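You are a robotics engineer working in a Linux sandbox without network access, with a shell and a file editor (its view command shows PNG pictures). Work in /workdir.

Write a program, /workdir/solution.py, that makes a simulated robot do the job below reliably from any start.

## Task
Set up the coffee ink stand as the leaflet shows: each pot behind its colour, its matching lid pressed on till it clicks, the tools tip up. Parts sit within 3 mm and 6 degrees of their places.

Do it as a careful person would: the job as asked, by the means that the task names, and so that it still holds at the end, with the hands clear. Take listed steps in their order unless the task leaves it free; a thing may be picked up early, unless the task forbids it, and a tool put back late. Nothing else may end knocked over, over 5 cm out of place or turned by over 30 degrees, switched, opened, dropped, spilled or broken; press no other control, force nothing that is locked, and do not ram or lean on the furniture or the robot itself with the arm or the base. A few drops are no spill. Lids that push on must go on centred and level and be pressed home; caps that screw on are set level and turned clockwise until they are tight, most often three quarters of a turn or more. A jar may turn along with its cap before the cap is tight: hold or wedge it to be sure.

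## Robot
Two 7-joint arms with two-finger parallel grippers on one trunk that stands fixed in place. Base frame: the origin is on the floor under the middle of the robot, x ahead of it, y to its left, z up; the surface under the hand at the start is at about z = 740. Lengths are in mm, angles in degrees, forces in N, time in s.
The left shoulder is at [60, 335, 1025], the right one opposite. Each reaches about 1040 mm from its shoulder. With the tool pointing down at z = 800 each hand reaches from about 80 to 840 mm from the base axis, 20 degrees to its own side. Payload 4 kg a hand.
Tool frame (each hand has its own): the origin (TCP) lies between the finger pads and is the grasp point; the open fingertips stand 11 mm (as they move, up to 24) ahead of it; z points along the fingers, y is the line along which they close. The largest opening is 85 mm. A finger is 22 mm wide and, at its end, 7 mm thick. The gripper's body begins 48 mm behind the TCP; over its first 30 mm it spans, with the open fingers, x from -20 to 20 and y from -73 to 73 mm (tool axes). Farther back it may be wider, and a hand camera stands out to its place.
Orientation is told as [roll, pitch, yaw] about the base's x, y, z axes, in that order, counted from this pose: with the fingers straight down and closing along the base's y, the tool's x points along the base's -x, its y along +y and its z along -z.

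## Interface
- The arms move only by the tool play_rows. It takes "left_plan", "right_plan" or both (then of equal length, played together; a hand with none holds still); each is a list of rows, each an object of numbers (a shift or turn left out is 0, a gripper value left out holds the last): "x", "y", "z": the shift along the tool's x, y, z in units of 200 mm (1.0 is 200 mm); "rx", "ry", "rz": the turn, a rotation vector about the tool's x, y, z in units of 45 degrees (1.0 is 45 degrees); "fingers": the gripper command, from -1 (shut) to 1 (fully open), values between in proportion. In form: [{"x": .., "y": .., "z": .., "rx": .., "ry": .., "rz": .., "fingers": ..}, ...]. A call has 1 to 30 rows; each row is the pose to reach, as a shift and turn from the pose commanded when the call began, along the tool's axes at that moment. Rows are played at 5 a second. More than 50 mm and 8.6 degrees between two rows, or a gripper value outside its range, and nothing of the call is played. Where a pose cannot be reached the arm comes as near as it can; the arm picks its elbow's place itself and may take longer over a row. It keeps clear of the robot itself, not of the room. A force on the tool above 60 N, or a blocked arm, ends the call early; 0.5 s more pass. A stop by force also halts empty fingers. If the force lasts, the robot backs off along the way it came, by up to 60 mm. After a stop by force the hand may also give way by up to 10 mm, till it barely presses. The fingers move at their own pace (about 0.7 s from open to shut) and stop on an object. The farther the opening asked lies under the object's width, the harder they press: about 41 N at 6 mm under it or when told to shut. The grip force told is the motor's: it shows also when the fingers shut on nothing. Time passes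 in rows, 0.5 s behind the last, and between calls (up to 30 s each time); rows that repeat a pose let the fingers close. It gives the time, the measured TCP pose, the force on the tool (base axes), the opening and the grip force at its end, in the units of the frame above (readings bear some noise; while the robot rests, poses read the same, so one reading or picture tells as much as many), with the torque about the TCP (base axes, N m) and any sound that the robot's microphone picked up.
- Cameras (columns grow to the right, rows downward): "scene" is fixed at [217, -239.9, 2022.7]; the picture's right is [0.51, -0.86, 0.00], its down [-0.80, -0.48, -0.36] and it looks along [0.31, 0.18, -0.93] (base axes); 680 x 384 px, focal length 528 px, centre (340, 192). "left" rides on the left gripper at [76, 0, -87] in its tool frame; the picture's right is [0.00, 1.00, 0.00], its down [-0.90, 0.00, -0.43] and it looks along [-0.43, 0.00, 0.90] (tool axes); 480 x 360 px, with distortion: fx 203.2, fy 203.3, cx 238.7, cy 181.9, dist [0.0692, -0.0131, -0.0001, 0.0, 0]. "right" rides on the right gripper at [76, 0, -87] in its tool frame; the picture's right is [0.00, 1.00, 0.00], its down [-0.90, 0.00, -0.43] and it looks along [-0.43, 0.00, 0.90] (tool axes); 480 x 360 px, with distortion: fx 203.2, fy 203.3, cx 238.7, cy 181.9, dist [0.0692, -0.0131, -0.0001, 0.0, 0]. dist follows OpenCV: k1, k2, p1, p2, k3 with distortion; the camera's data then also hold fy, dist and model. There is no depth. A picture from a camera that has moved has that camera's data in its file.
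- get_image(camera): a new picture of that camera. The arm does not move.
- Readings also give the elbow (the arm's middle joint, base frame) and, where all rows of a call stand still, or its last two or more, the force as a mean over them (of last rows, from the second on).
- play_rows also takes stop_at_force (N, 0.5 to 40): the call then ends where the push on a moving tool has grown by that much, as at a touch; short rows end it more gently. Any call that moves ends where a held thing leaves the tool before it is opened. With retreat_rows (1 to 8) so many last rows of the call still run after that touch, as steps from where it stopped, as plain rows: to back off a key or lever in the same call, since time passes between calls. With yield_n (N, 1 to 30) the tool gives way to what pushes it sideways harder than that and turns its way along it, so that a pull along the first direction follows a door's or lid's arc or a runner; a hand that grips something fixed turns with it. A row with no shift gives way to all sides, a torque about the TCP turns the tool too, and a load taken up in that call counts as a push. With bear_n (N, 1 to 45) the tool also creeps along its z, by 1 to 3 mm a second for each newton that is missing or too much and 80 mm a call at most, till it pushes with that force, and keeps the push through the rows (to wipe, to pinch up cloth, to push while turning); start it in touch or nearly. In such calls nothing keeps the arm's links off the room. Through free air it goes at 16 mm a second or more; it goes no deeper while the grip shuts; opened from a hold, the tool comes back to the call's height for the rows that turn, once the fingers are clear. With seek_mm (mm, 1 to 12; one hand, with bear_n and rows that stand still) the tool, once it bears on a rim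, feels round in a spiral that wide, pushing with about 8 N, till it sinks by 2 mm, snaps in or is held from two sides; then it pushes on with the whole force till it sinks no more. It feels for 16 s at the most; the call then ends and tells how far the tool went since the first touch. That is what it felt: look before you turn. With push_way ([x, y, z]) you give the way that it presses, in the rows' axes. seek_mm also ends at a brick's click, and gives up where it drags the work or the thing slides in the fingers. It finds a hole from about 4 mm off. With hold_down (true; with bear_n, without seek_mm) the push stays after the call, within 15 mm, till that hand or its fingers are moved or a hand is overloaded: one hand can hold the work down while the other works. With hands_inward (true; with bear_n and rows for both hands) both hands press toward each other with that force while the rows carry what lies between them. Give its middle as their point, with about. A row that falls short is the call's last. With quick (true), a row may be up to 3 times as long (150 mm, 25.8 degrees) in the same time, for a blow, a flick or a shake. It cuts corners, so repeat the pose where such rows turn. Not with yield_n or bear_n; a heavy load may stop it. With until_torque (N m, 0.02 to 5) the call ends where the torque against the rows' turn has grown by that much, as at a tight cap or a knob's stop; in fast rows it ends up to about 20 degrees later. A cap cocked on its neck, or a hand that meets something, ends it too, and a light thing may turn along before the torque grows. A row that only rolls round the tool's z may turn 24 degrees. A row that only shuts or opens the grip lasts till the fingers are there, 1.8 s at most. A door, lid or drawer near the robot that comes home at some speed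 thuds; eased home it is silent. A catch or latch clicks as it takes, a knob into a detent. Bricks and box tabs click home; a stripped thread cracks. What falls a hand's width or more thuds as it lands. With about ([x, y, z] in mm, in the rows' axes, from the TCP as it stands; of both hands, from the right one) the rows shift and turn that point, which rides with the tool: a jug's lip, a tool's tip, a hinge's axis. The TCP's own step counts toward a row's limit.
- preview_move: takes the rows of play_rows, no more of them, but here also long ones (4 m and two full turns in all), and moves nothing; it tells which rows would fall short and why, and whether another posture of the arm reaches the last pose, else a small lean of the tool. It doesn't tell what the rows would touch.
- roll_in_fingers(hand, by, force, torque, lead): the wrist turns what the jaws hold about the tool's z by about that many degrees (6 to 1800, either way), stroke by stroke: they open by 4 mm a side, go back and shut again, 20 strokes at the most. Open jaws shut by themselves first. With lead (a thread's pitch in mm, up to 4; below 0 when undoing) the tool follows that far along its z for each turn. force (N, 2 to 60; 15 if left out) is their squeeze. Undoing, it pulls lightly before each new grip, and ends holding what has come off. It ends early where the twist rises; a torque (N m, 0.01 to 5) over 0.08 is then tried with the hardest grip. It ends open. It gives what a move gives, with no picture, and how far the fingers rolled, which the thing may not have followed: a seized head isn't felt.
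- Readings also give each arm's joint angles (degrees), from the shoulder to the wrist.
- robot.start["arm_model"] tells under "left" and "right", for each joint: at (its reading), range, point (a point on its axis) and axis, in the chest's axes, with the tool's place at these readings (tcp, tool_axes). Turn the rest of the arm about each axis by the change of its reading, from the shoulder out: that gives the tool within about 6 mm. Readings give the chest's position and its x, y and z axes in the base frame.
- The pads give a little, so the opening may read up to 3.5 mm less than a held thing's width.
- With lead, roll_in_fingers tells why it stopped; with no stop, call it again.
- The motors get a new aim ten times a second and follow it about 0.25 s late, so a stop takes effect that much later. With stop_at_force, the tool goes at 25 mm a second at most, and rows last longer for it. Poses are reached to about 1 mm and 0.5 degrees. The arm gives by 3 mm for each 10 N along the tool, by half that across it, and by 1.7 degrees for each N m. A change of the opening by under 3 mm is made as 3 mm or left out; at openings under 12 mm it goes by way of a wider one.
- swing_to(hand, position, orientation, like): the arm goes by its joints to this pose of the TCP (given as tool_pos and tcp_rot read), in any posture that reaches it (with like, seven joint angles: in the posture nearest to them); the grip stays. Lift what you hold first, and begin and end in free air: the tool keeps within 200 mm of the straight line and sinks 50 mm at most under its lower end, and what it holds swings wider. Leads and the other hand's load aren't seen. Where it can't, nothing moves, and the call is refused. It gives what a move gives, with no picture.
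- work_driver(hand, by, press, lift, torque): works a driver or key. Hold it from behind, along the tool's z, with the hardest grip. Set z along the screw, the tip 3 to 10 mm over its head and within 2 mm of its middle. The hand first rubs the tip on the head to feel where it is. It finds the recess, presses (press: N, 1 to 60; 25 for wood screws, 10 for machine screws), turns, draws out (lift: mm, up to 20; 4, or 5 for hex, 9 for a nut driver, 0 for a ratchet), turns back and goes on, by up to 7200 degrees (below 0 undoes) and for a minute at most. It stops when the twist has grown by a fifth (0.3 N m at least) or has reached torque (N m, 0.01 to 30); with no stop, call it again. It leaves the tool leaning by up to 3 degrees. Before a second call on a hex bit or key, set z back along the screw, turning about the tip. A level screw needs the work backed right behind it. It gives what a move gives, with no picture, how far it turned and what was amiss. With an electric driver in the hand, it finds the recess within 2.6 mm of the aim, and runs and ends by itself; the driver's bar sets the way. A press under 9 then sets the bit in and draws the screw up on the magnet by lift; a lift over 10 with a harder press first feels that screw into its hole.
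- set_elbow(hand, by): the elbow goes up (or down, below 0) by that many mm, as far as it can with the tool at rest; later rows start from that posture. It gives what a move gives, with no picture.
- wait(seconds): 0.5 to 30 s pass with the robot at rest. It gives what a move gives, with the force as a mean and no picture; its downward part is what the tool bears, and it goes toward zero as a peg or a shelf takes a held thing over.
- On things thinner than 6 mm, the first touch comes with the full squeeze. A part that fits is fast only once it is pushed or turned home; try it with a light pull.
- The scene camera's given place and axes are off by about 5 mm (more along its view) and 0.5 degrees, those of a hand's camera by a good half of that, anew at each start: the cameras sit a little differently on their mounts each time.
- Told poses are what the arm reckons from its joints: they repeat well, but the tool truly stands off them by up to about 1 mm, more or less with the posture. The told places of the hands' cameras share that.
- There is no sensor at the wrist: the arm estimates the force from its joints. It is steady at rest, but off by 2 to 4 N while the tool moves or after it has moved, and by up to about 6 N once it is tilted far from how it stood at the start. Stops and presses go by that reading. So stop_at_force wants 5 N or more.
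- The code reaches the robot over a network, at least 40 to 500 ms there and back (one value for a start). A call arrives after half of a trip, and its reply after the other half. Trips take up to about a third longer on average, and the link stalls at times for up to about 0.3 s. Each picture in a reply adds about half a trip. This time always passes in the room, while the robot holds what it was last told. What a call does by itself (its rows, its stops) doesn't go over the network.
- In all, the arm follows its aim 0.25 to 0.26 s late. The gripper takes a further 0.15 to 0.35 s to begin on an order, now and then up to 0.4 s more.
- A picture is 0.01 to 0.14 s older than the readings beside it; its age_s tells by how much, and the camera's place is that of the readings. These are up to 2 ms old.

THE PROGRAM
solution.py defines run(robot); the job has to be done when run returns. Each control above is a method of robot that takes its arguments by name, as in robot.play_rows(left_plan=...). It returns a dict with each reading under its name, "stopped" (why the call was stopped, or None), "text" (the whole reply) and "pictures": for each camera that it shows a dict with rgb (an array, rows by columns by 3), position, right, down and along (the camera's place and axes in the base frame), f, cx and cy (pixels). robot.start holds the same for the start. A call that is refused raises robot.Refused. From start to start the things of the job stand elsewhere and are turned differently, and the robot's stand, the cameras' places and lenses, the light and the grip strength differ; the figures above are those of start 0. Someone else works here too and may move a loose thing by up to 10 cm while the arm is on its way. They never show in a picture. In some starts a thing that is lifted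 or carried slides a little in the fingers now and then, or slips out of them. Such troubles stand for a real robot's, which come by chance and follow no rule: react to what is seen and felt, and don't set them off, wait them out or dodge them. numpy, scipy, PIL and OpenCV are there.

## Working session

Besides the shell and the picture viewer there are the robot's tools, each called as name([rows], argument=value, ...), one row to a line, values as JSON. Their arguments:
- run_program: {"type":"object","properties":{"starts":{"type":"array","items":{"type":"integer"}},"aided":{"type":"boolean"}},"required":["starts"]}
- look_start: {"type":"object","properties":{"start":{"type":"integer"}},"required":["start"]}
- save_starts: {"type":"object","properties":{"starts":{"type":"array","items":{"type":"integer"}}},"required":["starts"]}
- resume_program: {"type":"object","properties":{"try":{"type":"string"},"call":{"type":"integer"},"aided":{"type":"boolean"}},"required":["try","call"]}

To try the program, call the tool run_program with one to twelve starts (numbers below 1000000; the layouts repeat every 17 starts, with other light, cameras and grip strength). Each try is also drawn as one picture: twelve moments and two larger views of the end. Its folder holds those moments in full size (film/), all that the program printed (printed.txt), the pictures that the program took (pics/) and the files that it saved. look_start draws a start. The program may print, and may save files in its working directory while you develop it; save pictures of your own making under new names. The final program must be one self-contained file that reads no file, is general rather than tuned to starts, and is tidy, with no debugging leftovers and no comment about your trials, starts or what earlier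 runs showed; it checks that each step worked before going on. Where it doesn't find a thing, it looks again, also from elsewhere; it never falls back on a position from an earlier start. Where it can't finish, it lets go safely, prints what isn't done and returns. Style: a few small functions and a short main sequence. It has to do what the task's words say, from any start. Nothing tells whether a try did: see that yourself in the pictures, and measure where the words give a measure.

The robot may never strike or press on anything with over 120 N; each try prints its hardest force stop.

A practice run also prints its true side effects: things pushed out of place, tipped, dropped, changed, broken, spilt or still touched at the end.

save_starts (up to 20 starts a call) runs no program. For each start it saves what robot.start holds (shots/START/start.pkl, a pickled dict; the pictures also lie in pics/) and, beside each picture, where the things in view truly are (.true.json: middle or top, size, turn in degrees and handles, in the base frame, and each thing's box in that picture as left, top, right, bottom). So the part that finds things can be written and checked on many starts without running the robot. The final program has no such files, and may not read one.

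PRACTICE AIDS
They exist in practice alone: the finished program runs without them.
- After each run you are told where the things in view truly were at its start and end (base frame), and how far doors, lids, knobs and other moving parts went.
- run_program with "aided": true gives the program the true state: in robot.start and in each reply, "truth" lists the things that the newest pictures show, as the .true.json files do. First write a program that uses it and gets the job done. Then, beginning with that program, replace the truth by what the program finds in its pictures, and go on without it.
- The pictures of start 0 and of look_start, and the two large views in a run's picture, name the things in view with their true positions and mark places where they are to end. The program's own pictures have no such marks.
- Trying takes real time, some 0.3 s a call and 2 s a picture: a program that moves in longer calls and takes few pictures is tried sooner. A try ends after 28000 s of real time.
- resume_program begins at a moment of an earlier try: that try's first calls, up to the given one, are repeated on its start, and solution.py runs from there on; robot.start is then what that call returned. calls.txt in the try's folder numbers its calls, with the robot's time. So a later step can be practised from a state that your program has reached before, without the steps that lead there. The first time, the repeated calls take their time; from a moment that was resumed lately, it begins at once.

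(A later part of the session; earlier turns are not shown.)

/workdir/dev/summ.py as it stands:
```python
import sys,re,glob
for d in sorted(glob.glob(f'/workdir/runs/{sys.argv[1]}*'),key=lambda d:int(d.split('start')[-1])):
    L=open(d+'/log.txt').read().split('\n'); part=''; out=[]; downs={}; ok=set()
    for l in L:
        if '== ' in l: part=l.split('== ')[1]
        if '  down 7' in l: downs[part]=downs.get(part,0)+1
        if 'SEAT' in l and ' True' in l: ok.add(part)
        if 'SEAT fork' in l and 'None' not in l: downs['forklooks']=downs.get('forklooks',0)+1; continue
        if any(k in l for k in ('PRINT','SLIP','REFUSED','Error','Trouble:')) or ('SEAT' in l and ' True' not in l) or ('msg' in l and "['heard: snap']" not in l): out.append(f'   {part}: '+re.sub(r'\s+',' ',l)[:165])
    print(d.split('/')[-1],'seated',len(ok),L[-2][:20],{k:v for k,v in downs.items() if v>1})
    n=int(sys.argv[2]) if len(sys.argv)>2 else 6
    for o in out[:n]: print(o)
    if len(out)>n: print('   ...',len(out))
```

run_program(starts=[107,108,116,117,118,119,120,121,122,123,124,125])

```text
start 107: the program ran to its end; ended at 693 s after 632 calls; force stops 0; side effects: none; picture: runs/037_start107/film.png
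truly, at the start (base frame, mm): pale coffee ink pot middle [615.0, 270.0, 768.0], turned -90.0 degrees; light coffee ink pot middle [535.0, 190.0, 768.0], turned -90.0 degrees; strong coffee ink pot middle [535.0, 270.0, 768.0], turned -90.0 degrees; dark coffee ink pot middle [615.0, 170.0, 768.0], turned 107.0 degrees; rail post middle [695.0, 180.0, 784.0], turned -90.0 degrees; rail post middle [695.0, 120.0, 784.0], turned -90.0 degrees; tool rail middle [760.0, 150.0, 762.0], turned -90.0 degrees; inking fork middle [695.0, -190.0, 825.0], turned -90.0 degrees; wash brush middle [695.0, -120.0, 828.0], turned -90.0 degrees; dip pen middle [695.0, -60.0, 826.0], turned -90.0 degrees; pot lid middle [535.0, -270.0, 755.0], turned -90.0 degrees; pot lid middle [615.0, -270.0, 755.0], turned -90.0 degrees; pot lid middle [615.0, -190.0, 755.0], turned -90.0 degrees; pot lid middle [524.0, -171.0, 755.0], turned 179.0 degrees; ink stand base middle [565.0, 0.0, 760.0], turned -90.0 degrees; ink stand project board middle [635.0, 0.0, 764.0], turned -90.0 degrees
truly, at the end (base frame, mm): pale coffee ink pot middle [542.0, 83.0, 776.0], turned -90.0 degrees; light coffee ink pot middle [541.0, 28.0, 776.0], turned -90.0 degrees; strong coffee ink pot middle [542.0, -27.0, 776.0], turned -90.0 degrees; dark coffee ink pot middle [542.0, -82.0, 776.0], turned 106.0 degrees; rail post middle [599.0, 92.0, 792.0], turned -90.0 degrees; rail post middle [600.0, -92.0, 792.0], turned -90.0 degrees; tool rail middle [600.0, 0.0, 818.0], turned -90.0 degrees; inking fork middle [601.0, 48.0, 833.0], turned -90.0 degrees; wash brush middle [599.0, 1.0, 836.0], turned -91.0 degrees; dip pen middle [600.0, -48.0, 834.0], turned -91.0 degrees; pot lid middle [542.0,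 83.0, 794.0], turned -90.0 degrees; pot lid middle [541.0, 28.0, 794.0], turned -90.0 degrees; pot lid middle [542.0, -27.0, 794.0], turned -90.0 degrees; pot lid middle [542.0, -82.0, 794.0], turned 178.0 degrees; yellow t-shirt middle [669.0, -533.0, 774.0], its own corners (two of the hem, then the upper outer ends) [[738.0, -533.0, 742.0], [681.0, -533.0, 741.0], [640.0, -439.0, 741.0], [728.0, -615.0, 745.0]], the middle of its top edge [578.0, -528.0, 741.0], 21% lying open; ink stand base middle [565.0, 0.0, 760.0], turned -90.0 degrees
The stand is set up.

start 108: the program ran to its end; ended at 760 s after 644 calls; force stops 0; side effects: none; picture: runs/037_start108/film.png
truly, at the start (base frame, mm): pale coffee ink pot middle [615.0, 270.0, 768.0], turned -90.0 degrees; light coffee ink pot middle [535.0, 190.0, 768.0], turned -90.0 degrees; strong coffee ink pot middle [535.0, 270.0, 768.0], turned -90.0 degrees; dark coffee ink pot middle [615.0, 190.0, 768.0], turned -90.0 degrees; rail post middle [695.0, 180.0, 784.0], turned -90.0 degrees; rail post middle [695.0, 120.0, 784.0], turned -90.0 degrees; tool rail middle [760.0, 150.0, 762.0], turned -90.0 degrees; inking fork middle [695.0, -190.0, 825.0], turned -90.0 degrees; wash brush middle [695.0, -120.0, 828.0], turned -90.0 degrees; dip pen middle [695.0, -60.0, 826.0], turned -90.0 degrees; pot lid middle [535.0, -270.0, 755.0], turned -90.0 degrees; pot lid middle [615.0, -270.0, 755.0], turned -90.0 degrees; pot lid middle [596.0, -189.0, 755.0], turned 19.0 degrees; pot lid middle [535.0, -190.0, 755.0], turned -90.0 degrees; ink stand base middle [565.0, 0.0, 760.0], turned -90.0 degrees; ink stand project board middle [635.0, 0.0, 764.0], turned -90.0 degrees
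truly, at the end (base frame, mm): pale coffee ink pot middle [542.0, 83.0, 776.0], turned -90.0 degrees; strong coffee ink pot middle [541.0, -28.0, 776.0], turned -90.0 degrees; dark coffee ink pot middle [541.0, -82.0, 776.0], turned -96.0 degrees; rail post middle [599.0, 93.0, 792.0], turned -90.0 degrees; rail post middle [600.0, -91.0, 792.0], turned -90.0 degrees; tool rail middle [599.0, 0.0, 818.0], turned -90.0 degrees; inking fork middle [601.0, 48.0, 833.0], turned -90.0 degrees; wash brush middle [598.0, 1.0, 836.0], turned -90.0 degrees; dip pen middle [598.0, -47.0, 834.0], turned -90.0 degrees; pot lid middle [542.0, 83.0, 794.0], turned -78.0 degrees; pot lid middle [542.0, 27.0, 794.0], turned -90.0 degrees; pot lid middle [541.0, -28.0, 794.0], turned 14.0 degrees; pot lid middle [541.0, -82.0, 794.0], turned -90.0 degrees; yellow t-shirt middle [669.0, -533.0, 774.0], its own corners (two of the hem, then the upper outer ends) [[738.0, -533.0, 742.0], [681.0, -533.0, 741.0], [640.0, -439.0, 741.0], [728.0, -615.0, 745.0]], the middle of its top edge [578.0, -528.0, 741.0], 21% lying open; ink stand base middle [565.0, 0.0, 760.0], turned -90.0 degrees
The stand is set up.

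start 116: the program ran to its end; ended at 1769 s after 1188 calls; force stops 0; side effects: none; picture: runs/037_start116/film.png
truly, at the start (base frame, mm): pale coffee ink pot middle [615.0, 320.0, 768.0], turned -90.0 degrees; light coffee ink pot middle [535.0, 240.0, 768.0], turned -90.0 degrees; strong coffee ink pot middle [535.0, 320.0, 768.0], turned -90.0 degrees; dark coffee ink pot middle [615.0, 240.0, 768.0], turned -90.0 degrees; rail post middle [695.0, 230.0, 784.0], turned -90.0 degrees; rail post middle [695.0, 170.0, 784.0], turned -90.0 degrees; tool rail middle [760.0, 200.0, 762.0], turned -90.0 degrees; inking fork middle [695.0, -140.0, 825.0], turned -90.0 degrees; wash brush middle [695.0, -70.0, 828.0], turned -90.0 degrees; dip pen middle [695.0, -10.0, 826.0], turned -90.0 degrees; pot lid middle [535.0, -220.0, 755.0], turned -90.0 degrees; pot lid middle [602.0, -205.0, 755.0], turned -57.0 degrees; pot lid middle [615.0, -140.0, 755.0], turned -90.0 degrees; pot lid middle [534.0, -159.0, 755.0], turned 136.0 degrees; ink stand base middle [565.0, 50.0, 760.0], turned -90.0 degrees; ink stand project board middle [635.0, 50.0, 764.0], turned -90.0 degrees
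truly, at the end (base frame, mm): pale coffee ink pot middle [542.0, 133.0, 776.0], turned -90.0 degrees; light coffee ink pot middle [541.0, 78.0, 776.0], turned -90.0 degrees; strong coffee ink pot middle [542.0, 23.0, 776.0], turned -90.0 degrees; dark coffee ink pot middle [542.0, -32.0, 776.0], turned -90.0 degrees; rail post middle [599.0, -42.0, 792.0], turned 45.0 degrees; rail post middle [599.0, 142.0, 792.0], turned -80.0 degrees; tool rail middle [815.0, 208.0, 745.0], turned -90.0 degrees; inking fork middle [695.0, -140.0, 825.0], turned -90.0 degrees; wash brush middle [695.0, -70.0, 828.0], turned -90.0 degrees; dip pen middle [695.0, -10.0, 826.0], turned -90.0 degrees; pot lid middle [542.0, 133.0, 794.0], turned -90.0 degrees; pot lid middle [541.0, 78.0, 794.0], turned -57.0 degrees; pot lid middle [542.0, 23.0, 794.0], turned -90.0 degrees; pot lid middle [542.0, -32.0, 794.0], turned 135.0 degrees; yellow t-shirt middle [669.0, -483.0, 774.0], its own corners (two of the hem, then the upper outer ends) [[738.0, -483.0, 742.0], [681.0, -483.0, 741.0], [641.0, -389.0, 741.0], [728.0, -565.0, 745.0]], the middle of its top edge [578.0, -477.0, 741.0], 21% lying open; ink stand base middle [565.0, 50.0, 760.0], turned -90.0 degrees
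black lid: the right arm fell short (stopped in row 6 (right hand): the held thing left the tool); looking again
right post: the left arm fell short (stopped in row 4 (left hand): the held thing left the tool); looking again
right post: the right post does not go into its place; looking again
right post: the left arm fell short (stopped in row 9 (left hand): the held thing left the tool); looking again
rail: the left arm fell short (out of reach); looking again
rail: the left arm fell short (out of reach); looking again
rail: the fingers did not get the rail; looking again
rail: the left arm fell short (out of reach); looking again
rail: the left arm fell short (out of reach); looking again
rail: the fingers did not get the rail; looking again
rail: the left arm fell short (out of reach); looking again
Stopped: the rail could not be put in its place.
Not in place: rail, pen, brush, fork.

start 117: the program ran to its end; ended at 740 s after 652 calls; force stops 0; side effects: none; picture: runs/037_start117/film.png
truly, at the start (base frame, mm): pale coffee ink pot middle [615.0, 170.0, 768.0], turned -90.0 degrees; light coffee ink pot middle [535.0, 90.0, 768.0], turned -90.0 degrees; strong coffee ink pot middle [547.0, 171.0, 768.0], turned 57.0 degrees; dark coffee ink pot middle [629.0, 100.0, 768.0], turned -79.0 degrees; rail post middle [695.0, 80.0, 784.0], turned -90.0 degrees; rail post middle [695.0, 20.0, 784.0], turned -90.0 degrees; tool rail middle [760.0, 50.0, 762.0], turned -90.0 degrees; inking fork middle [695.0, -290.0, 825.0], turned -90.0 degrees; wash brush middle [695.0, -220.0, 828.0], turned -90.0 degrees; dip pen middle [695.0, -160.0, 826.0], turned -90.0 degrees; pot lid middle [535.0, -370.0, 755.0], turned -90.0 degrees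; pot lid middle [615.0, -370.0, 755.0], turned -90.0 degrees; pot lid middle [615.0, -290.0, 755.0], turned -90.0 degrees; pot lid middle [535.0, -290.0, 755.0], turned -90.0 degrees; ink stand base middle [565.0, -100.0, 760.0], turned -90.0 degrees; ink stand project board middle [635.0, -100.0, 764.0], turned -90.0 degrees
truly, at the end (base frame, mm): strong coffee ink pot middle [542.0, -127.0, 776.0], turned 58.0 degrees; dark coffee ink pot middle [542.0, -182.0, 776.0], turned -79.0 degrees; rail post middle [600.0, -8.0, 792.0], turned -90.0 degrees; rail post middle [600.0, -192.0, 792.0], turned -90.0 degrees; tool rail middle [600.0, -100.0, 818.0], turned -90.0 degrees; inking fork middle [601.0, -51.0, 833.0], turned -90.0 degrees; wash brush middle [600.0, -100.0, 836.0], turned -90.0 degrees; dip pen middle [600.0, -148.0, 834.0], turned -89.0 degrees; pot lid middle [542.0, -17.0, 794.0], turned -90.0 degrees; pot lid middle [542.0, -72.0, 794.0], turned -90.0 degrees; pot lid middle [542.0, -127.0, 794.0], turned -90.0 degrees; pot lid middle [542.0, -182.0, 795.0], turned -90.0 degrees; yellow t-shirt middle [669.0, -633.0, 774.0], its own corners (two of the hem, then the upper outer ends) [[738.0, -633.0, 742.0], [681.0, -633.0, 741.0], [641.0, -539.0, 741.0], [728.0, -715.0, 745.0]], the middle of its top edge [578.0, -627.0, 741.0], 21% lying open; ink stand base middle [566.0, -100.0, 760.0], turned -90.0 degrees
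The stand is set up.

start 118: the program ran to its end; ended at 821 s after 651 calls; force stops 0; side effects: none; picture: runs/037_start118/film.png
truly, at the start (base frame, mm): pale coffee ink pot middle [615.0, 220.0, 768.0], turned -90.0 degrees; light coffee ink pot middle [535.0, 140.0, 768.0], turned -90.0 degrees; strong coffee ink pot middle [524.0, 208.0, 768.0], turned -5.0 degrees; dark coffee ink pot middle [627.0, 140.0, 768.0], turned 93.0 degrees; rail post middle [695.0, 130.0, 784.0], turned -90.0 degrees; rail post middle [695.0, 70.0, 784.0], turned -90.0 degrees; tool rail middle [760.0, 100.0, 762.0], turned -90.0 degrees; inking fork middle [695.0, -240.0, 825.0], turned -90.0 degrees; wash brush middle [695.0, -170.0, 828.0], turned -90.0 degrees; dip pen middle [695.0, -110.0, 826.0], turned -90.0 degrees; pot lid middle [535.0, -320.0, 755.0], turned -90.0 degrees; pot lid middle [615.0, -320.0, 755.0], turned -90.0 degrees; pot lid middle [615.0, -240.0, 755.0], turned -90.0 degrees; pot lid middle [535.0, -240.0, 755.0], turned -90.0 degrees; ink stand base middle [565.0, -50.0, 760.0], turned -90.0 degrees; ink stand project board middle [635.0, -50.0, 764.0], turned -90.0 degrees
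truly, at the end (base frame, mm): light coffee ink pot middle [542.0, -23.0, 776.0], turned -89.0 degrees; strong coffee ink pot middle [542.0, -78.0, 776.0], turned -5.0 degrees; dark coffee ink pot middle [542.0, -133.0, 776.0], turned 94.0 degrees; rail post middle [600.0, 41.0, 792.0], turned -90.0 degrees; rail post middle [600.0, -142.0, 792.0], turned -90.0 degrees; tool rail middle [600.0, -50.0, 818.0], turned -90.0 degrees; inking fork middle [600.0, -2.0, 833.0], turned -90.0 degrees; wash brush middle [600.0, -50.0, 836.0], turned -90.0 degrees; dip pen middle [599.0, -98.0, 834.0], turned -90.0 degrees; pot lid middle [541.0, 32.0, 794.0], turned -90.0 degrees; pot lid middle [542.0, -23.0, 794.0], turned -90.0 degrees; pot lid middle [542.0, -78.0, 794.0], turned -90.0 degrees; pot lid middle [542.0, -133.0, 794.0], turned -90.0 degrees; yellow t-shirt middle [669.0, -583.0, 774.0], its own corners (two of the hem, then the upper outer ends) [[738.0, -583.0, 742.0], [681.0, -583.0, 741.0], [640.0, -489.0, 741.0], [728.0, -665.0, 745.0]], the middle of its top edge [578.0, -578.0, 741.0], 21% lying open; ink stand base middle [566.0, -50.0, 760.0], turned -90.0 degrees
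Not in place: orange lid.

start 119: the program ran to its end; ended at 1095 s after 706 calls; force stops 0; side effects: none; picture: runs/037_start119/film.png
truly, at the start (base frame, mm): pale coffee ink pot middle [615.0, 170.0, 768.0], turned -90.0 degrees; light coffee ink pot middle [535.0, 90.0, 768.0], turned -90.0 degrees; strong coffee ink pot middle [535.0, 170.0, 768.0], turned -90.0 degrees; dark coffee ink pot middle [596.0, 83.0, 768.0], turned 35.0 degrees; rail post middle [695.0, 80.0, 784.0], turned -90.0 degrees; rail post middle [695.0, 20.0, 784.0], turned -90.0 degrees; tool rail middle [760.0, 50.0, 762.0], turned -90.0 degrees; inking fork middle [695.0, -290.0, 825.0], turned -90.0 degrees; wash brush middle [695.0, -220.0, 828.0], turned -90.0 degrees; dip pen middle [695.0, -160.0, 826.0], turned -90.0 degrees; pot lid middle [535.0, -370.0, 755.0], turned -90.0 degrees; pot lid middle [615.0, -370.0, 755.0], turned -90.0 degrees; pot lid middle [615.0, -290.0, 755.0], turned -90.0 degrees; pot lid middle [535.0, -290.0, 755.0], turned -90.0 degrees; ink stand base middle [565.0, -100.0, 760.0], turned -90.0 degrees; ink stand project board middle [635.0, -100.0, 764.0], turned -90.0 degrees
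truly, at the end (base frame, mm): strong coffee ink pot middle [542.0, -127.0, 776.0], turned -90.0 degrees; dark coffee ink pot middle [542.0, -182.0, 776.0], turned 34.0 degrees; rail post middle [599.0, -8.0, 792.0], turned -90.0 degrees; rail post middle [600.0, -192.0, 792.0], turned -90.0 degrees; tool rail middle [600.0, -100.0, 818.0], turned -90.0 degrees; inking fork middle [598.0, -51.0, 833.0], turned -90.0 degrees; wash brush middle [600.0, -100.0, 836.0], turned -90.0 degrees; dip pen middle [600.0, -147.0, 834.0], turned -90.0 degrees; pot lid middle [541.0, -17.0, 794.0], turned -90.0 degrees; pot lid middle [542.0, -72.0, 794.0], turned -90.0 degrees; pot lid middle [542.0, -127.0, 794.0], turned -90.0 degrees; pot lid middle [542.0, -182.0, 794.0], turned -90.0 degrees; yellow t-shirt middle [669.0, -633.0, 774.0], its own corners (two of the hem, then the upper outer ends) [[738.0, -633.0, 742.0], [681.0, -633.0, 741.0], [641.0, -539.0, 741.0], [728.0, -715.0, 745.0]], the middle of its top edge [578.0, -627.0, 741.0], 21% lying open; ink stand base middle [566.0, -100.0, 760.0], turned -90.0 degrees
yellow pot: the yellow pot is no longer where it was; looking again
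The stand is set up.

start 120: the program ran to its end; ended at 751 s after 675 calls; force stops 0; side effects: none; picture: runs/037_start120/film.png
truly, at the start (base frame, mm): pale coffee ink pot middle [615.0, 270.0, 768.0], turned -90.0 degrees; light coffee ink pot middle [549.0, 190.0, 768.0], turned 165.0 degrees; strong coffee ink pot middle [535.0, 270.0, 768.0], turned -90.0 degrees; dark coffee ink pot middle [630.0, 209.0, 768.0], turned -57.0 degrees; rail post middle [695.0, 180.0, 784.0], turned -90.0 degrees; rail post middle [695.0, 120.0, 784.0], turned -90.0 degrees; tool rail middle [760.0, 150.0, 762.0], turned -90.0 degrees; inking fork middle [695.0, -190.0, 825.0], turned -90.0 degrees; wash brush middle [695.0, -120.0, 828.0], turned -90.0 degrees; dip pen middle [695.0, -60.0, 826.0], turned -90.0 degrees; pot lid middle [535.0, -270.0, 755.0], turned -90.0 degrees; pot lid middle [615.0, -270.0, 755.0], turned -90.0 degrees; pot lid middle [615.0, -190.0, 755.0], turned -90.0 degrees; pot lid middle [535.0, -190.0, 755.0], turned -90.0 degrees; ink stand base middle [565.0, 0.0, 760.0], turned -90.0 degrees; ink stand project board middle [635.0, 0.0, 764.0], turned -90.0 degrees
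truly, at the end (base frame, mm): pale coffee ink pot middle [542.0, 83.0, 776.0], turned -89.0 degrees; light coffee ink pot middle [541.0, 28.0, 776.0], turned 167.0 degrees; strong coffee ink pot middle [542.0, -27.0, 776.0], turned -90.0 degrees; dark coffee ink pot middle [542.0, -83.0, 776.0], turned -57.0 degrees; rail post middle [599.0, 92.0, 792.0], turned -105.0 degrees; rail post middle [599.0, -92.0, 792.0], turned -89.0 degrees; tool rail middle [600.0, 0.0, 818.0], turned -90.0 degrees; inking fork middle [598.0, 48.0, 833.0], turned -90.0 degrees; wash brush middle [600.0, 0.0, 836.0], turned -90.0 degrees; dip pen middle [600.0, -48.0, 834.0], turned -90.0 degrees; pot lid middle [542.0, 83.0, 794.0], turned -82.0 degrees; pot lid middle [541.0, 28.0, 794.0], turned -90.0 degrees; pot lid middle [542.0, -27.0, 794.0], turned -80.0 degrees; pot lid middle [542.0, -83.0, 794.0], turned -90.0 degrees; yellow t-shirt middle [669.0, -533.0, 774.0], its own corners (two of the hem, then the upper outer ends) [[738.0, -533.0, 742.0], [681.0, -533.0, 741.0], [640.0, -439.0, 741.0], [728.0, -615.0, 745.0]], the middle of its top edge [578.0, -528.0, 741.0], 21% lying open; ink stand base middle [565.0, 0.0, 760.0], turned -90.0 degrees
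The stand is set up.

start 121: the program ran to its end; ended at 784 s after 687 calls; force stops 0; side effects: none; picture: runs/037_start121/film.png
truly, at the start (base frame, mm): pale coffee ink pot middle [615.0, 270.0, 768.0], turned -90.0 degrees; light coffee ink pot middle [516.0, 187.0, 768.0], turned -164.0 degrees; strong coffee ink pot middle [535.0, 270.0, 768.0], turned -90.0 degrees; dark coffee ink pot middle [615.0, 190.0, 768.0], turned -90.0 degrees; rail post middle [695.0, 180.0, 784.0], turned -90.0 degrees; rail post middle [695.0, 120.0, 784.0], turned -90.0 degrees; tool rail middle [760.0, 150.0, 762.0], turned -90.0 degrees; inking fork middle [695.0, -190.0, 825.0], turned -90.0 degrees; wash brush middle [695.0, -120.0, 828.0], turned -90.0 degrees; dip pen middle [695.0, -60.0, 826.0], turned -90.0 degrees; pot lid middle [535.0, -270.0, 755.0], turned -90.0 degrees; pot lid middle [615.0, -270.0, 755.0], turned -90.0 degrees; pot lid middle [611.0, -206.0, 755.0], turned -171.0 degrees; pot lid middle [535.0, -190.0, 755.0], turned -90.0 degrees; ink stand base middle [565.0, 0.0, 760.0], turned -90.0 degrees; ink stand project board middle [635.0, 0.0, 764.0], turned -90.0 degrees
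truly, at the end (base frame, mm): pale coffee ink pot middle [542.0, 82.0, 776.0], turned -90.0 degrees; light coffee ink pot middle [542.0, 27.0, 776.0], turned -163.0 degrees; strong coffee ink pot middle [542.0, -28.0, 776.0], turned -90.0 degrees; dark coffee ink pot middle [541.0, -83.0, 776.0], turned -89.0 degrees; rail post middle [600.0, -93.0, 792.0], turned -89.0 degrees; rail post middle [599.0, 91.0, 792.0], turned -90.0 degrees; tool rail middle [600.0, -1.0, 818.0], turned -90.0 degrees; inking fork middle [598.0, 47.0, 833.0], turned -90.0 degrees; wash brush middle [600.0, -1.0, 836.0], turned -90.0 degrees; dip pen middle [600.0, -49.0, 834.0], turned -90.0 degrees; pot lid middle [542.0, 82.0, 794.0], turned -90.0 degrees; pot lid middle [542.0, 27.0, 794.0], turned -90.0 degrees; pot lid middle [542.0, -28.0, 794.0], turned -172.0 degrees; pot lid middle [541.0, -83.0, 794.0], turned -91.0 degrees; yellow t-shirt middle [669.0, -533.0, 774.0], its own corners (two of the hem, then the upper outer ends) [[738.0, -533.0, 742.0], [681.0, -533.0, 741.0], [640.0, -439.0, 741.0], [728.0, -615.0, 745.0]], the middle of its top edge [578.0, -528.0, 741.0], 21% lying open; ink stand base middle [565.0, 0.0, 760.0], turned -90.0 degrees
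The stand is set up.

start 122: the program ran to its end; ended at 857 s after 702 calls; force stops 0; side effects: none; picture: runs/037_start122/film.png
truly, at the start (base frame, mm): pale coffee ink pot middle [615.0, 120.0, 768.0], turned -90.0 degrees; light coffee ink pot middle [516.0, 54.0, 768.0], turned 113.0 degrees; strong coffee ink pot middle [535.0, 120.0, 768.0], turned -90.0 degrees; dark coffee ink pot middle [610.0, 54.0, 768.0], turned -118.0 degrees; rail post middle [695.0, 30.0, 784.0], turned -90.0 degrees; rail post middle [695.0, -30.0, 784.0], turned -90.0 degrees; tool rail middle [760.0, 0.0, 762.0], turned -90.0 degrees; inking fork middle [695.0, -340.0, 825.0], turned -90.0 degrees; wash brush middle [695.0, -270.0, 828.0], turned -90.0 degrees; dip pen middle [695.0, -210.0, 826.0], turned -90.0 degrees; pot lid middle [535.0, -420.0, 755.0], turned -90.0 degrees; pot lid middle [615.0, -420.0, 755.0], turned -90.0 degrees; pot lid middle [615.0, -340.0, 755.0], turned -90.0 degrees; pot lid middle [535.0, -340.0, 755.0], turned -90.0 degrees; ink stand base middle [565.0, -150.0, 760.0], turned -90.0 degrees; ink stand project board middle [635.0, -150.0, 764.0], turned -90.0 degrees
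truly, at the end (base frame, mm): strong coffee ink pot middle [541.0, -178.0, 776.0], turned -90.0 degrees; dark coffee ink pot middle [542.0, -231.0, 776.0], turned -118.0 degrees; rail post middle [600.0, -57.0, 792.0], turned -90.0 degrees; rail post middle [600.0, -242.0, 792.0], turned -90.0 degrees; tool rail middle [599.0, -150.0, 818.0], turned -90.0 degrees; inking fork middle [600.0, -102.0, 833.0], turned -90.0 degrees; wash brush middle [599.0, -150.0, 836.0], turned -90.0 degrees; dip pen middle [599.0, -198.0, 834.0], turned -90.0 degrees; pot lid middle [542.0, -67.0, 794.0], turned -90.0 degrees; pot lid middle [542.0, -123.0, 794.0], turned -90.0 degrees; pot lid middle [541.0, -178.0, 794.0], turned -90.0 degrees; pot lid middle [542.0, -231.0, 794.0], turned -90.0 degrees; yellow t-shirt middle [669.0, -683.0, 774.0], its own corners (two of the hem, then the upper outer ends) [[738.0, -683.0, 742.0], [681.0, -683.0, 741.0], [641.0, -589.0, 741.0], [728.0, -765.0, 745.0]], the middle of its top edge [578.0, -677.0, 741.0], 21% lying open; ink stand base middle [566.0, -150.0, 760.0], turned -90.0 degrees
The stand is set up.

start 123: the program ran to its end; ended at 390 s after 324 calls; force stops 0; side effects: none; picture: runs/037_start123/film.png
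truly, at the start (base frame, mm): pale coffee ink pot middle [615.0, 270.0, 768.0], turned -90.0 degrees; light coffee ink pot middle [535.0, 190.0, 768.0], turned -90.0 degrees; strong coffee ink pot middle [535.0, 270.0, 768.0], turned -90.0 degrees; dark coffee ink pot middle [615.0, 190.0, 768.0], turned -90.0 degrees; rail post middle [695.0, 180.0, 784.0], turned -90.0 degrees; rail post middle [695.0, 120.0, 784.0], turned -90.0 degrees; tool rail middle [760.0, 150.0, 762.0], turned -90.0 degrees; inking fork middle [695.0, -190.0, 825.0], turned -90.0 degrees; wash brush middle [695.0, -120.0, 828.0], turned -90.0 degrees; dip pen middle [695.0, -60.0, 826.0], turned -90.0 degrees; pot lid middle [535.0, -270.0, 755.0], turned -90.0 degrees; pot lid middle [598.0, -263.0, 755.0], turned -87.0 degrees; pot lid middle [615.0, -190.0, 755.0], turned -90.0 degrees; pot lid middle [515.0, -177.0, 755.0], turned 127.0 degrees; ink stand base middle [565.0, 0.0, 760.0], turned -90.0 degrees; ink stand project board middle [635.0, 0.0, 764.0], turned -90.0 degrees
truly, at the end (base frame, mm): pale coffee ink pot middle [615.0, 270.0, 768.0], turned -90.0 degrees; light coffee ink pot middle [535.0, 190.0, 768.0], turned -90.0 degrees; strong coffee ink pot middle [535.0, 270.0, 768.0], turned -90.0 degrees; dark coffee ink pot middle [615.0, 230.0, 767.0], turned 180.0 degrees; rail post middle [695.0, 180.0, 784.0], turned -90.0 degrees; rail post middle [695.0, 120.0, 784.0], turned -90.0 degrees; tool rail middle [760.0, 150.0, 762.0], turned -90.0 degrees; inking fork middle [695.0, -190.0, 825.0], turned -90.0 degrees; wash brush middle [695.0, -120.0, 828.0], turned -90.0 degrees; dip pen middle [695.0, -60.0, 826.0], turned -90.0 degrees; pot lid middle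 [535.0, -270.0, 755.0], turned -90.0 degrees; pot lid middle [598.0, -263.0, 755.0], turned -87.0 degrees; pot lid middle [615.0, -190.0, 755.0], turned -90.0 degrees; pot lid middle [515.0, -177.0, 755.0], turned 127.0 degrees; yellow t-shirt middle [669.0, -533.0, 774.0], its own corners (two of the hem, then the upper outer ends) [[738.0, -533.0, 742.0], [681.0, -533.0, 741.0], [641.0, -439.0, 741.0], [728.0, -615.0, 745.0]], the middle of its top edge [578.0, -527.0, 741.0], 21% lying open; ink stand base middle [565.0, 0.0, 760.0], turned -90.0 degrees
black pot: the left arm fell short (stopped in row 5 (left hand): the held thing left the tool); looking again
black pot: the black pot was not found; looking again
black pot: the black pot was not found; looking again
black pot: the black pot was not found; looking again
black pot: the black pot was not found; looking again
black pot: the black pot was not found; looking again
black pot: the black pot was not found; looking again
Stopped: the black pot could not be put in its place.
Not in place: black pot, red pot, orange pot, yellow pot, black lid, red lid, orange lid, yellow lid, right post, left post, rail, pen, brush, fork.

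start 124: the program ran to its end; ended at 712 s after 669 calls; force stops 0; side effects: none; picture: runs/037_start124/film.png
truly, at the start (base frame, mm): pale coffee ink pot middle [615.0, 270.0, 768.0], turned -90.0 degrees; light coffee ink pot middle [535.0, 190.0, 768.0], turned -90.0 degrees; strong coffee ink pot middle [535.0, 270.0, 768.0], turned -90.0 degrees; dark coffee ink pot middle [615.0, 170.0, 768.0], turned 107.0 degrees; rail post middle [695.0, 180.0, 784.0], turned -90.0 degrees; rail post middle [695.0, 120.0, 784.0], turned -90.0 degrees; tool rail middle [760.0, 150.0, 762.0], turned -90.0 degrees; inking fork middle [695.0, -190.0, 825.0], turned -90.0 degrees; wash brush middle [695.0, -120.0, 828.0], turned -90.0 degrees; dip pen middle [695.0, -60.0, 826.0], turned -90.0 degrees; pot lid middle [535.0, -270.0, 755.0], turned -90.0 degrees; pot lid middle [615.0, -270.0, 755.0], turned -90.0 degrees; pot lid middle [615.0, -190.0, 755.0], turned -90.0 degrees; pot lid middle [524.0, -171.0, 755.0], turned 179.0 degrees; ink stand base middle [565.0, 0.0, 760.0], turned -90.0 degrees; ink stand project board middle [635.0, 0.0, 764.0], turned -90.0 degrees
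truly, at the end (base frame, mm): strong coffee ink pot middle [541.0, -27.0, 776.0], turned -90.0 degrees; dark coffee ink pot middle [542.0, -82.0, 776.0], turned 107.0 degrees; rail post middle [600.0, 93.0, 792.0], turned -90.0 degrees; rail post middle [600.0, -91.0, 792.0], turned -90.0 degrees; tool rail middle [599.0, 1.0, 818.0], turned -90.0 degrees; inking fork middle [601.0, 49.0, 833.0], turned -90.0 degrees; wash brush middle [599.0, 1.0, 836.0], turned -90.0 degrees; dip pen middle [599.0, -48.0, 834.0], turned -90.0 degrees; pot lid middle [542.0, 84.0, 794.0], turned -90.0 degrees; pot lid middle [541.0, 28.0, 794.0], turned -90.0 degrees; pot lid middle [541.0, -27.0, 794.0], turned -90.0 degrees; pot lid middle [542.0, -82.0, 794.0], turned 179.0 degrees; yellow t-shirt middle [669.0, -533.0, 774.0], its own corners (two of the hem, then the upper outer ends) [[738.0, -533.0, 742.0], [681.0, -533.0, 741.0], [641.0, -439.0, 741.0], [728.0, -615.0, 745.0]], the middle of its top edge [578.0, -527.0, 741.0], 21% lying open; ink stand base middle [565.0, 0.0, 760.0], turned -90.0 degrees
The stand is set up.

start 125: the program ran to its end; ended at 998 s after 699 calls; force stops 0; side effects: none; picture: runs/037_start125/film.png
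truly, at the start (base frame, mm): pale coffee ink pot middle [615.0, 270.0, 768.0], turned -90.0 degrees; light coffee ink pot middle [535.0, 190.0, 768.0], turned -90.0 degrees; strong coffee ink pot middle [535.0, 270.0, 768.0], turned -90.0 degrees; dark coffee ink pot middle [615.0, 190.0, 768.0], turned -90.0 degrees; rail post middle [695.0, 180.0, 784.0], turned -90.0 degrees; rail post middle [695.0, 120.0, 784.0], turned -90.0 degrees; tool rail middle [760.0, 150.0, 762.0], turned -90.0 degrees; inking fork middle [695.0, -190.0, 825.0], turned -90.0 degrees; wash brush middle [695.0, -120.0, 828.0], turned -90.0 degrees; dip pen middle [695.0, -60.0, 826.0], turned -90.0 degrees; pot lid middle [535.0, -270.0, 755.0], turned -90.0 degrees; pot lid middle [615.0, -270.0, 755.0], turned -90.0 degrees; pot lid middle [596.0, -189.0, 755.0], turned 19.0 degrees; pot lid middle [535.0, -190.0, 755.0], turned -90.0 degrees; ink stand base middle [565.0, 0.0, 760.0], turned -90.0 degrees; ink stand project board middle [635.0, 0.0, 764.0], turned -90.0 degrees
truly, at the end (base frame, mm): pale coffee ink pot middle [541.0, 82.0, 776.0], turned -90.0 degrees; light coffee ink pot middle [541.0, 28.0, 776.0], turned -90.0 degrees; strong coffee ink pot middle [541.0, -27.0, 776.0], turned -90.0 degrees; dark coffee ink pot middle [542.0, -83.0, 776.0], turned -90.0 degrees; rail post middle [600.0, 92.0, 792.0], turned -90.0 degrees; rail post middle [600.0, -92.0, 792.0], turned -89.0 degrees; tool rail middle [599.0, 0.0, 818.0], turned -90.0 degrees; inking fork middle [600.0, 48.0, 833.0], turned -89.0 degrees; wash brush middle [600.0, 0.0, 836.0], turned -89.0 degrees; dip pen middle [599.0, -48.0, 834.0], turned -89.0 degrees; pot lid middle [541.0, 82.0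, 794.0], turned -90.0 degrees; pot lid middle [541.0, 28.0, 794.0], turned -90.0 degrees; pot lid middle [541.0, -27.0, 794.0], turned 19.0 degrees; pot lid middle [542.0, -83.0, 794.0], turned -100.0 degrees; yellow t-shirt middle [669.0, -533.0, 774.0], its own corners (two of the hem, then the upper outer ends) [[738.0, -533.0, 742.0], [681.0, -533.0, 741.0], [640.0, -439.0, 741.0], [728.0, -615.0, 745.0]], the middle of its top edge [578.0, -528.0, 741.0], 21% lying open; ink stand base middle [565.0, 0.0, 760.0], turned -90.0 degrees
The stand is set up.
```

```bash
cd /workdir; python3 dev/summ.py 037 3 | grep -v "final: .*set up" | cut -c1-150
```

```text
037_start107 seated 15 [632 693s] end {'forklooks': 3}
037_start108 seated 15 [644 760s] end {'forklooks': 3}
037_start116 seated 10 [1188 1769s] end {'right post': 13, 'left post': 3}
   black lid: [214 288s] msg right [530.4, -157.4, 835.1] ['stopped in row 6 (right hand): the held thing left the tool; the commanded pose is now the
   black lid: [216 291s] PRINT black lid: the right arm fell short (stopped in row 6 (right hand): the held thing left the tool); looking again
   black lid: [230 312s] SEAT black lid None False 
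   ... 33
037_start117 seated 15 [652 740s] end {'rail': 2, 'forklooks': 3}
037_start118 seated 15 [651 821s] end {'forklooks': 3}
   final: [630 796s] SEAT orange lid None False 
   final: [651 821s] PRINT Not in place: orange lid.
037_start119 seated 15 [706 1094s] end {'forklooks': 5}
   yellow pot: [160 245s] PRINT yellow pot: the yellow pot is no longer where it was; looking again
   yellow pot: [174 270s] SEAT yellow pot None False 
037_start120 seated 15 [675 751s] end {'forklooks': 4}
037_start121 seated 15 [687 784s] end {'forklooks': 4}
037_start122 seated 15 [702 857s] end {'forklooks': 5}
037_start123 seated 0 [324 390s] end {}
   black pot: [57 71s] msg left [610.9, 188.8, 846.6] ['stopped in row 5 (left hand): the held thing left the tool; the commanded pose is now the meas
   black pot: [59 74s] PRINT black pot: the left arm fell short (stopped in row 5 (left hand): the held thing left the tool); looking again
   black pot: [73 91s] SEAT black pot None False 
   ... 17
037_start124 seated 15 [669 712s] end {'rail': 2, 'forklooks': 3}
037_start125 seated 15 [699 998s] end {'forklooks': 5}
```

```bash
cd /workdir; ls; wc -l src/*; cat src/p1_geometry.py src/p2_kit.py
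```

```text
__pycache__
dev
pics
runs
shots
solution.py
src
start0
v
   71 src/p1_geometry.py
  137 src/p2_kit.py
  186 src/p3_vision.py
  119 src/p4_hand.py
  162 src/p5_find.py
  165 src/p6_work.py
  255 src/p7_fallen.py
   82 src/p8_job.py
 1177 total
"""Sets up the coffee ink stand in the leaflet's order: pots, lids, posts, rail, tools.

Parts are found by their colours and measured by fitting their outlines to the pictures of the hand
cameras. Poses are 4x4 matrices in mm; the origin of a part is the middle of its foot.
"""
from dataclasses import dataclass, field
from itertools import product

import cv2
import numpy as np
from numpy.linalg import inv, norm
from scipy.ndimage import gaussian_filter1d
from scipy.optimize import least_squares, linear_sum_assignment
from scipy.spatial.transform import Rotation


class Trouble(Exception):
    """A step did not work."""


# ---------------------------------------------------------------- geometry

def frame(x=0.0, y=0.0, z=0.0, roll=0.0, pitch=0.0, yaw=0.0):
    pose = np.eye(4)
    pose[:3, :3] = Rotation.from_euler("xyz", [roll, pitch, yaw], degrees=True).as_matrix()
    pose[:3, 3] = x, y, z
    return pose


def place_of(pose):
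    return pose[:3, 3]


def angles_of(pose):
    return Rotation.from_matrix(pose[:3, :3]).as_euler("xyz", degrees=True)


def lean_of(pose):
    return np.degrees(np.arccos(np.clip(pose[2, 2], -1, 1)))


def raised(pose, height):
    return frame(z=height) @ pose


def apply(pose, points):
    return points @ pose[:3, :3].T + place_of(pose)


def span(low, high, step):
    return np.linspace(low, high, int(round((high - low) / step)) + 1)


def grid(xs, ys, zs):
    return np.stack(np.meshgrid(xs, ys, zs), -1).reshape(-1, 3).astype(float)


def arc(radius, z, start=-180, end=180, centre=(0, 0), step=12):
    turn = np.radians(span(start, end, step))
    return np.c_[centre[0] + radius * np.cos(turn), centre[1] + radius * np.sin(turn), z + 0 * turn]


def line(start, end, step=3):
    return np.linspace(start, end, int(norm(np.subtract(end, start)) / step) + 2)


def rectangle(half_x, half_y, z, step=5):
    corners = [(half_x, half_y, z), (-half_x, half_y, z), (-half_x, -half_y, z), (half_x, -half_y, z)]
    return [line(corners[k - 1], corners[k], step) for k in range(4)]


# ---------------------------------------------------------------- the kit

TABLE_HEIGHT, MAT_THICKNESS, BASE_HEIGHT = 740, 9, 22
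INKS = ("black", "red", "orange", "yellow")
POCKET_X, POCKET_YS, POCKET_RADIUS = -24, (-82.5, -27.5, 27.5, 82.5), 18.6
RACK_X, RACK_HOLES = 34, {-92: 4.5, -48: 6.1, 0: 5.1, 48: 7.8, 92: 4.5}


@dataclass(eq=False)
class Shape:
    """How a thing looks. The x axis of a round one is taken to face the camera."""
    spots: list                                 # (colour, points that show it)
    edges: list                                 # polylines along its visible edges
    walls: list = field(default_factory=list)   # (radius, bottom, top) of a round thing
    skin: str = "anything"                      # its edges count only next to this colour

    def between(self, low, high):
        """What is left to see between two heights."""
        def kept(points):
            return points[(points[:, 2] >= low) & (points[:, 2] <= high)]

        return Shape([(colour, kept(points)) for colour, points in self.spots if len(kept(points))],
                     [kept(curve) for curve in self.edges if len(kept(curve)) > 1],
                     [(radius, max(bottom, low), min(top, high)) for radius, bottom, top in self.walls
                      if bottom < high and top > low], self.skin)


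def rack_holes(x, z):
    return [arc(radius, z, centre=(x, y), step=18) for y, radius in RACK_HOLES.items()]


def pot_shape(ink):
    return Shape([(ink, np.vstack([arc(17.4, z, -40, 40, step=20) for z in (20, 24)])),
                  ("white", np.vstack([arc(14.2, 38, step=30), arc(16, 33, -60, 60, step=20)])),
                  ("not white", arc(6, 36, step=60))],
                 [arc(14.7, 38, 100, 260), arc(13, 38), arc(17.4, 28.1, -66, 66), arc(17.4, 15.4, -66, 66)],
                 [(17.4, 15, 28)])


def lid_shape(ink):
    return Shape([(ink, np.vstack([arc(6, 12, step=90), arc(15, 12, step=30), arc(18.5, 4, -40, 40, step=20)])),
                  ("not " + ink, arc(23, 12, 75, 285, step=15))],
                 [arc(18.4, 11.7, 90, 270, step=8), arc(18.4, 0.3, -60, 60, step=8)],
                 [(18.4, 1, 11)])


def rod_shape(colour, walls, top_radius):
    on = [grid(0.8 * radius, [-radius / 2, radius / 2], span(low + 2, high - 2, 6)) for radius, low, high in walls]
    beside = [grid(0, [-radius - 4, radius + 4], span(low + 2, high - 2, 6)) for radius, low, high in walls]
    ends = [arc(walls[0][0], walls[0][1], -72, 72, step=8), arc(top_radius, walls[-1][2], -72, 72, step=8)]
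    return Shape([(colour, np.vstack(on)), ("not " + colour, np.vstack(beside))], ends, walls)


def post_shape():
    body = rod_shape("brass", [(7.8, 12, 54)], 7.8)
    return Shape(body.spots, body.edges + [arc(3.4, 65.7, 110, 250, step=16)], body.walls + [(3.7, 1, 7), (3.7, 58, 65)])


def tool_shape(colour, walls, neck_radius):
    handle, neck = rod_shape(colour, walls, neck_radius), walls[-1][2]
    return Shape(handle.spots, handle.edges, walls + [(neck_radius, neck + 1, neck + 14)])


def fork_shape():
    profile = [(0, 0), (4, 0), (7.2, 5), (6.5, 62), (6.1, 73), (4.2, 93), (10.8, 107), (11, 118), (10, 144)]
    edges = [line((face, side * y0, z0), (face, side * y1, z1), 2)
             for face in (-1.4, 1.4) for side in (-1, 1) for (y0, z0), (y1, z1) in zip(profile, profile[1:])]
    return Shape([("white", np.vstack([grid(0, [-2.5, 2.5], span(3, 99, 6)), grid(0, [-8, 0, 8], [109, 115])])),
                  ("not white", np.vstack([grid(0, [-11, 11], span(3, 93, 6)), grid(0, [-15, 15], [105, 112])]))], edges)


BASE = Shape([("brown", grid([-48, 5, 20, 48], span(-108, 108, 36), BASE_HEIGHT)),
              ("mat", np.vstack(rectangle(80, 141, 11, step=30))),
              ("not brown", np.vstack(rectangle(66, 127, 11, step=30)))],
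             rectangle(54, 115, BASE_HEIGHT) + rack_holes(RACK_X, BASE_HEIGHT)
             + [arc(POCKET_RADIUS, BASE_HEIGHT, centre=(POCKET_X, y)) for y in POCKET_YS], skin="brown")
RAIL = Shape([("brown", grid([-9, 0, 9], [-103, -75, -62, -24, 24, 62, 75, 103], 10)),
              ("not brown", grid([-28, 28], span(-100, 100, 25), 5)),
              ("not brown", grid([-9, 0, 9], [-118, 118], 5))],
             rectangle(14, 108, 10) + rack_holes(0, 10), skin="brown")
POST = post_shape()
PEN = tool_shape("green", [(4.8, 2, 45), (5.25, 45, 126.5)], 3.1)
BRUSH = tool_shape("blue", [(4.0, 2, 45), (4.15, 45, 117.7)], 3.2)
FORK = fork_shape()


@dataclass(eq=False)
class Kind:
    """How one kind of part is handled."""
    width: float            # between the fingers
    height: float
    grip: tuple             # height of the grip on the part, and how far ahead of the TCP it lies
    pitch: float            # of the hand
    lift: float             # of its foot above the mat while it is carried
    depth: float            # how far it goes down into or onto its seat
    rests: tuple = (0,)     # heights of its foot above the mat at which it may stand ready
    sunk: tuple = (0, 0)    # how much of it is hidden where it stands ready, and in its seat
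    play: float = 3         # how far its middle may be seen off its place
    thickness: float = 0    # of a long part that lies on its side

    @property
    def stuck_above(self):
        """Higher than this over its seat, the part rests on a rim."""
        return max(3, self.depth / 10)


POT_KIND = Kind(35, 38, (26, 17), -15, 54, 14, (0, -MAT_THICKNESS, 8, BASE_HEIGHT), (0, 14))
LID_KIND = Kind(37, 12, (3, 23), -8, 62, 7, (0, -MAT_THICKNESS, BASE_HEIGHT), play=3.5)
POST_KIND = Kind(16, 66, (39, 10), -30, 50, 12, (2, BASE_HEIGHT), (12, 12), thickness=16)
RAIL_KIND = Kind(28, 10, (-4, 24), 0, 90, 12, (8, 0), thickness=10)
PEN_KIND = Kind(11, 154, (106, 6), -30, 90, 66, (0, BASE_HEIGHT), (45, 68), play=2.5, thickness=10.5)
BRUSH_KIND = Kind(9, 158, (106, 6), -30, 90, 66, (0, BASE_HEIGHT), (45, 68), play=2.5, thickness=8.5)
FORK_KIND = Kind(22, 152, (117, 6), -30, 90, 66, (0, BASE_HEIGHT), (45, 68), play=2, thickness=3)


@dataclass(eq=False)
class Part:
    name: str
    shape: Shape
    kind: Kind
    seat: np.ndarray        # its pose in the base's frame
    onto: "Part" = None     # the part that takes it


def leaflet_steps(pockets):
    """The parts in the order in which they go on; pockets gives the y of each ink's pocket."""
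    base = Part("base", BASE, None, frame())
    pots = {ink: Part(f"{ink} pot", pot_shape(ink), POT_KIND, frame(POCKET_X, pockets[ink], 8), base) for ink in INKS}
    lids = [Part(f"{ink} lid", lid_shape(ink), LID_KIND, pot.seat @ frame(z=31), pot) for ink, pot in pots.items()]
    posts = [Part(f"{side} post", POST, POST_KIND, frame(RACK_X, y, 10), base) for side, y in (("right", -92), ("left", 92))]
    rail = Part("rail", RAIL, RAIL_KIND, frame(RACK_X, 0, 64), base)
    tools = [Part("pen", PEN, PEN_KIND, frame(RACK_X, -48, 8), rail),
             Part("brush", BRUSH, BRUSH_KIND, frame(RACK_X, 0, 8), rail),
             Part("fork", FORK, FORK_KIND, frame(RACK_X, 48, 8), rail)]
    return [*pots.values(), *lids, *posts, rail, *tools]
```

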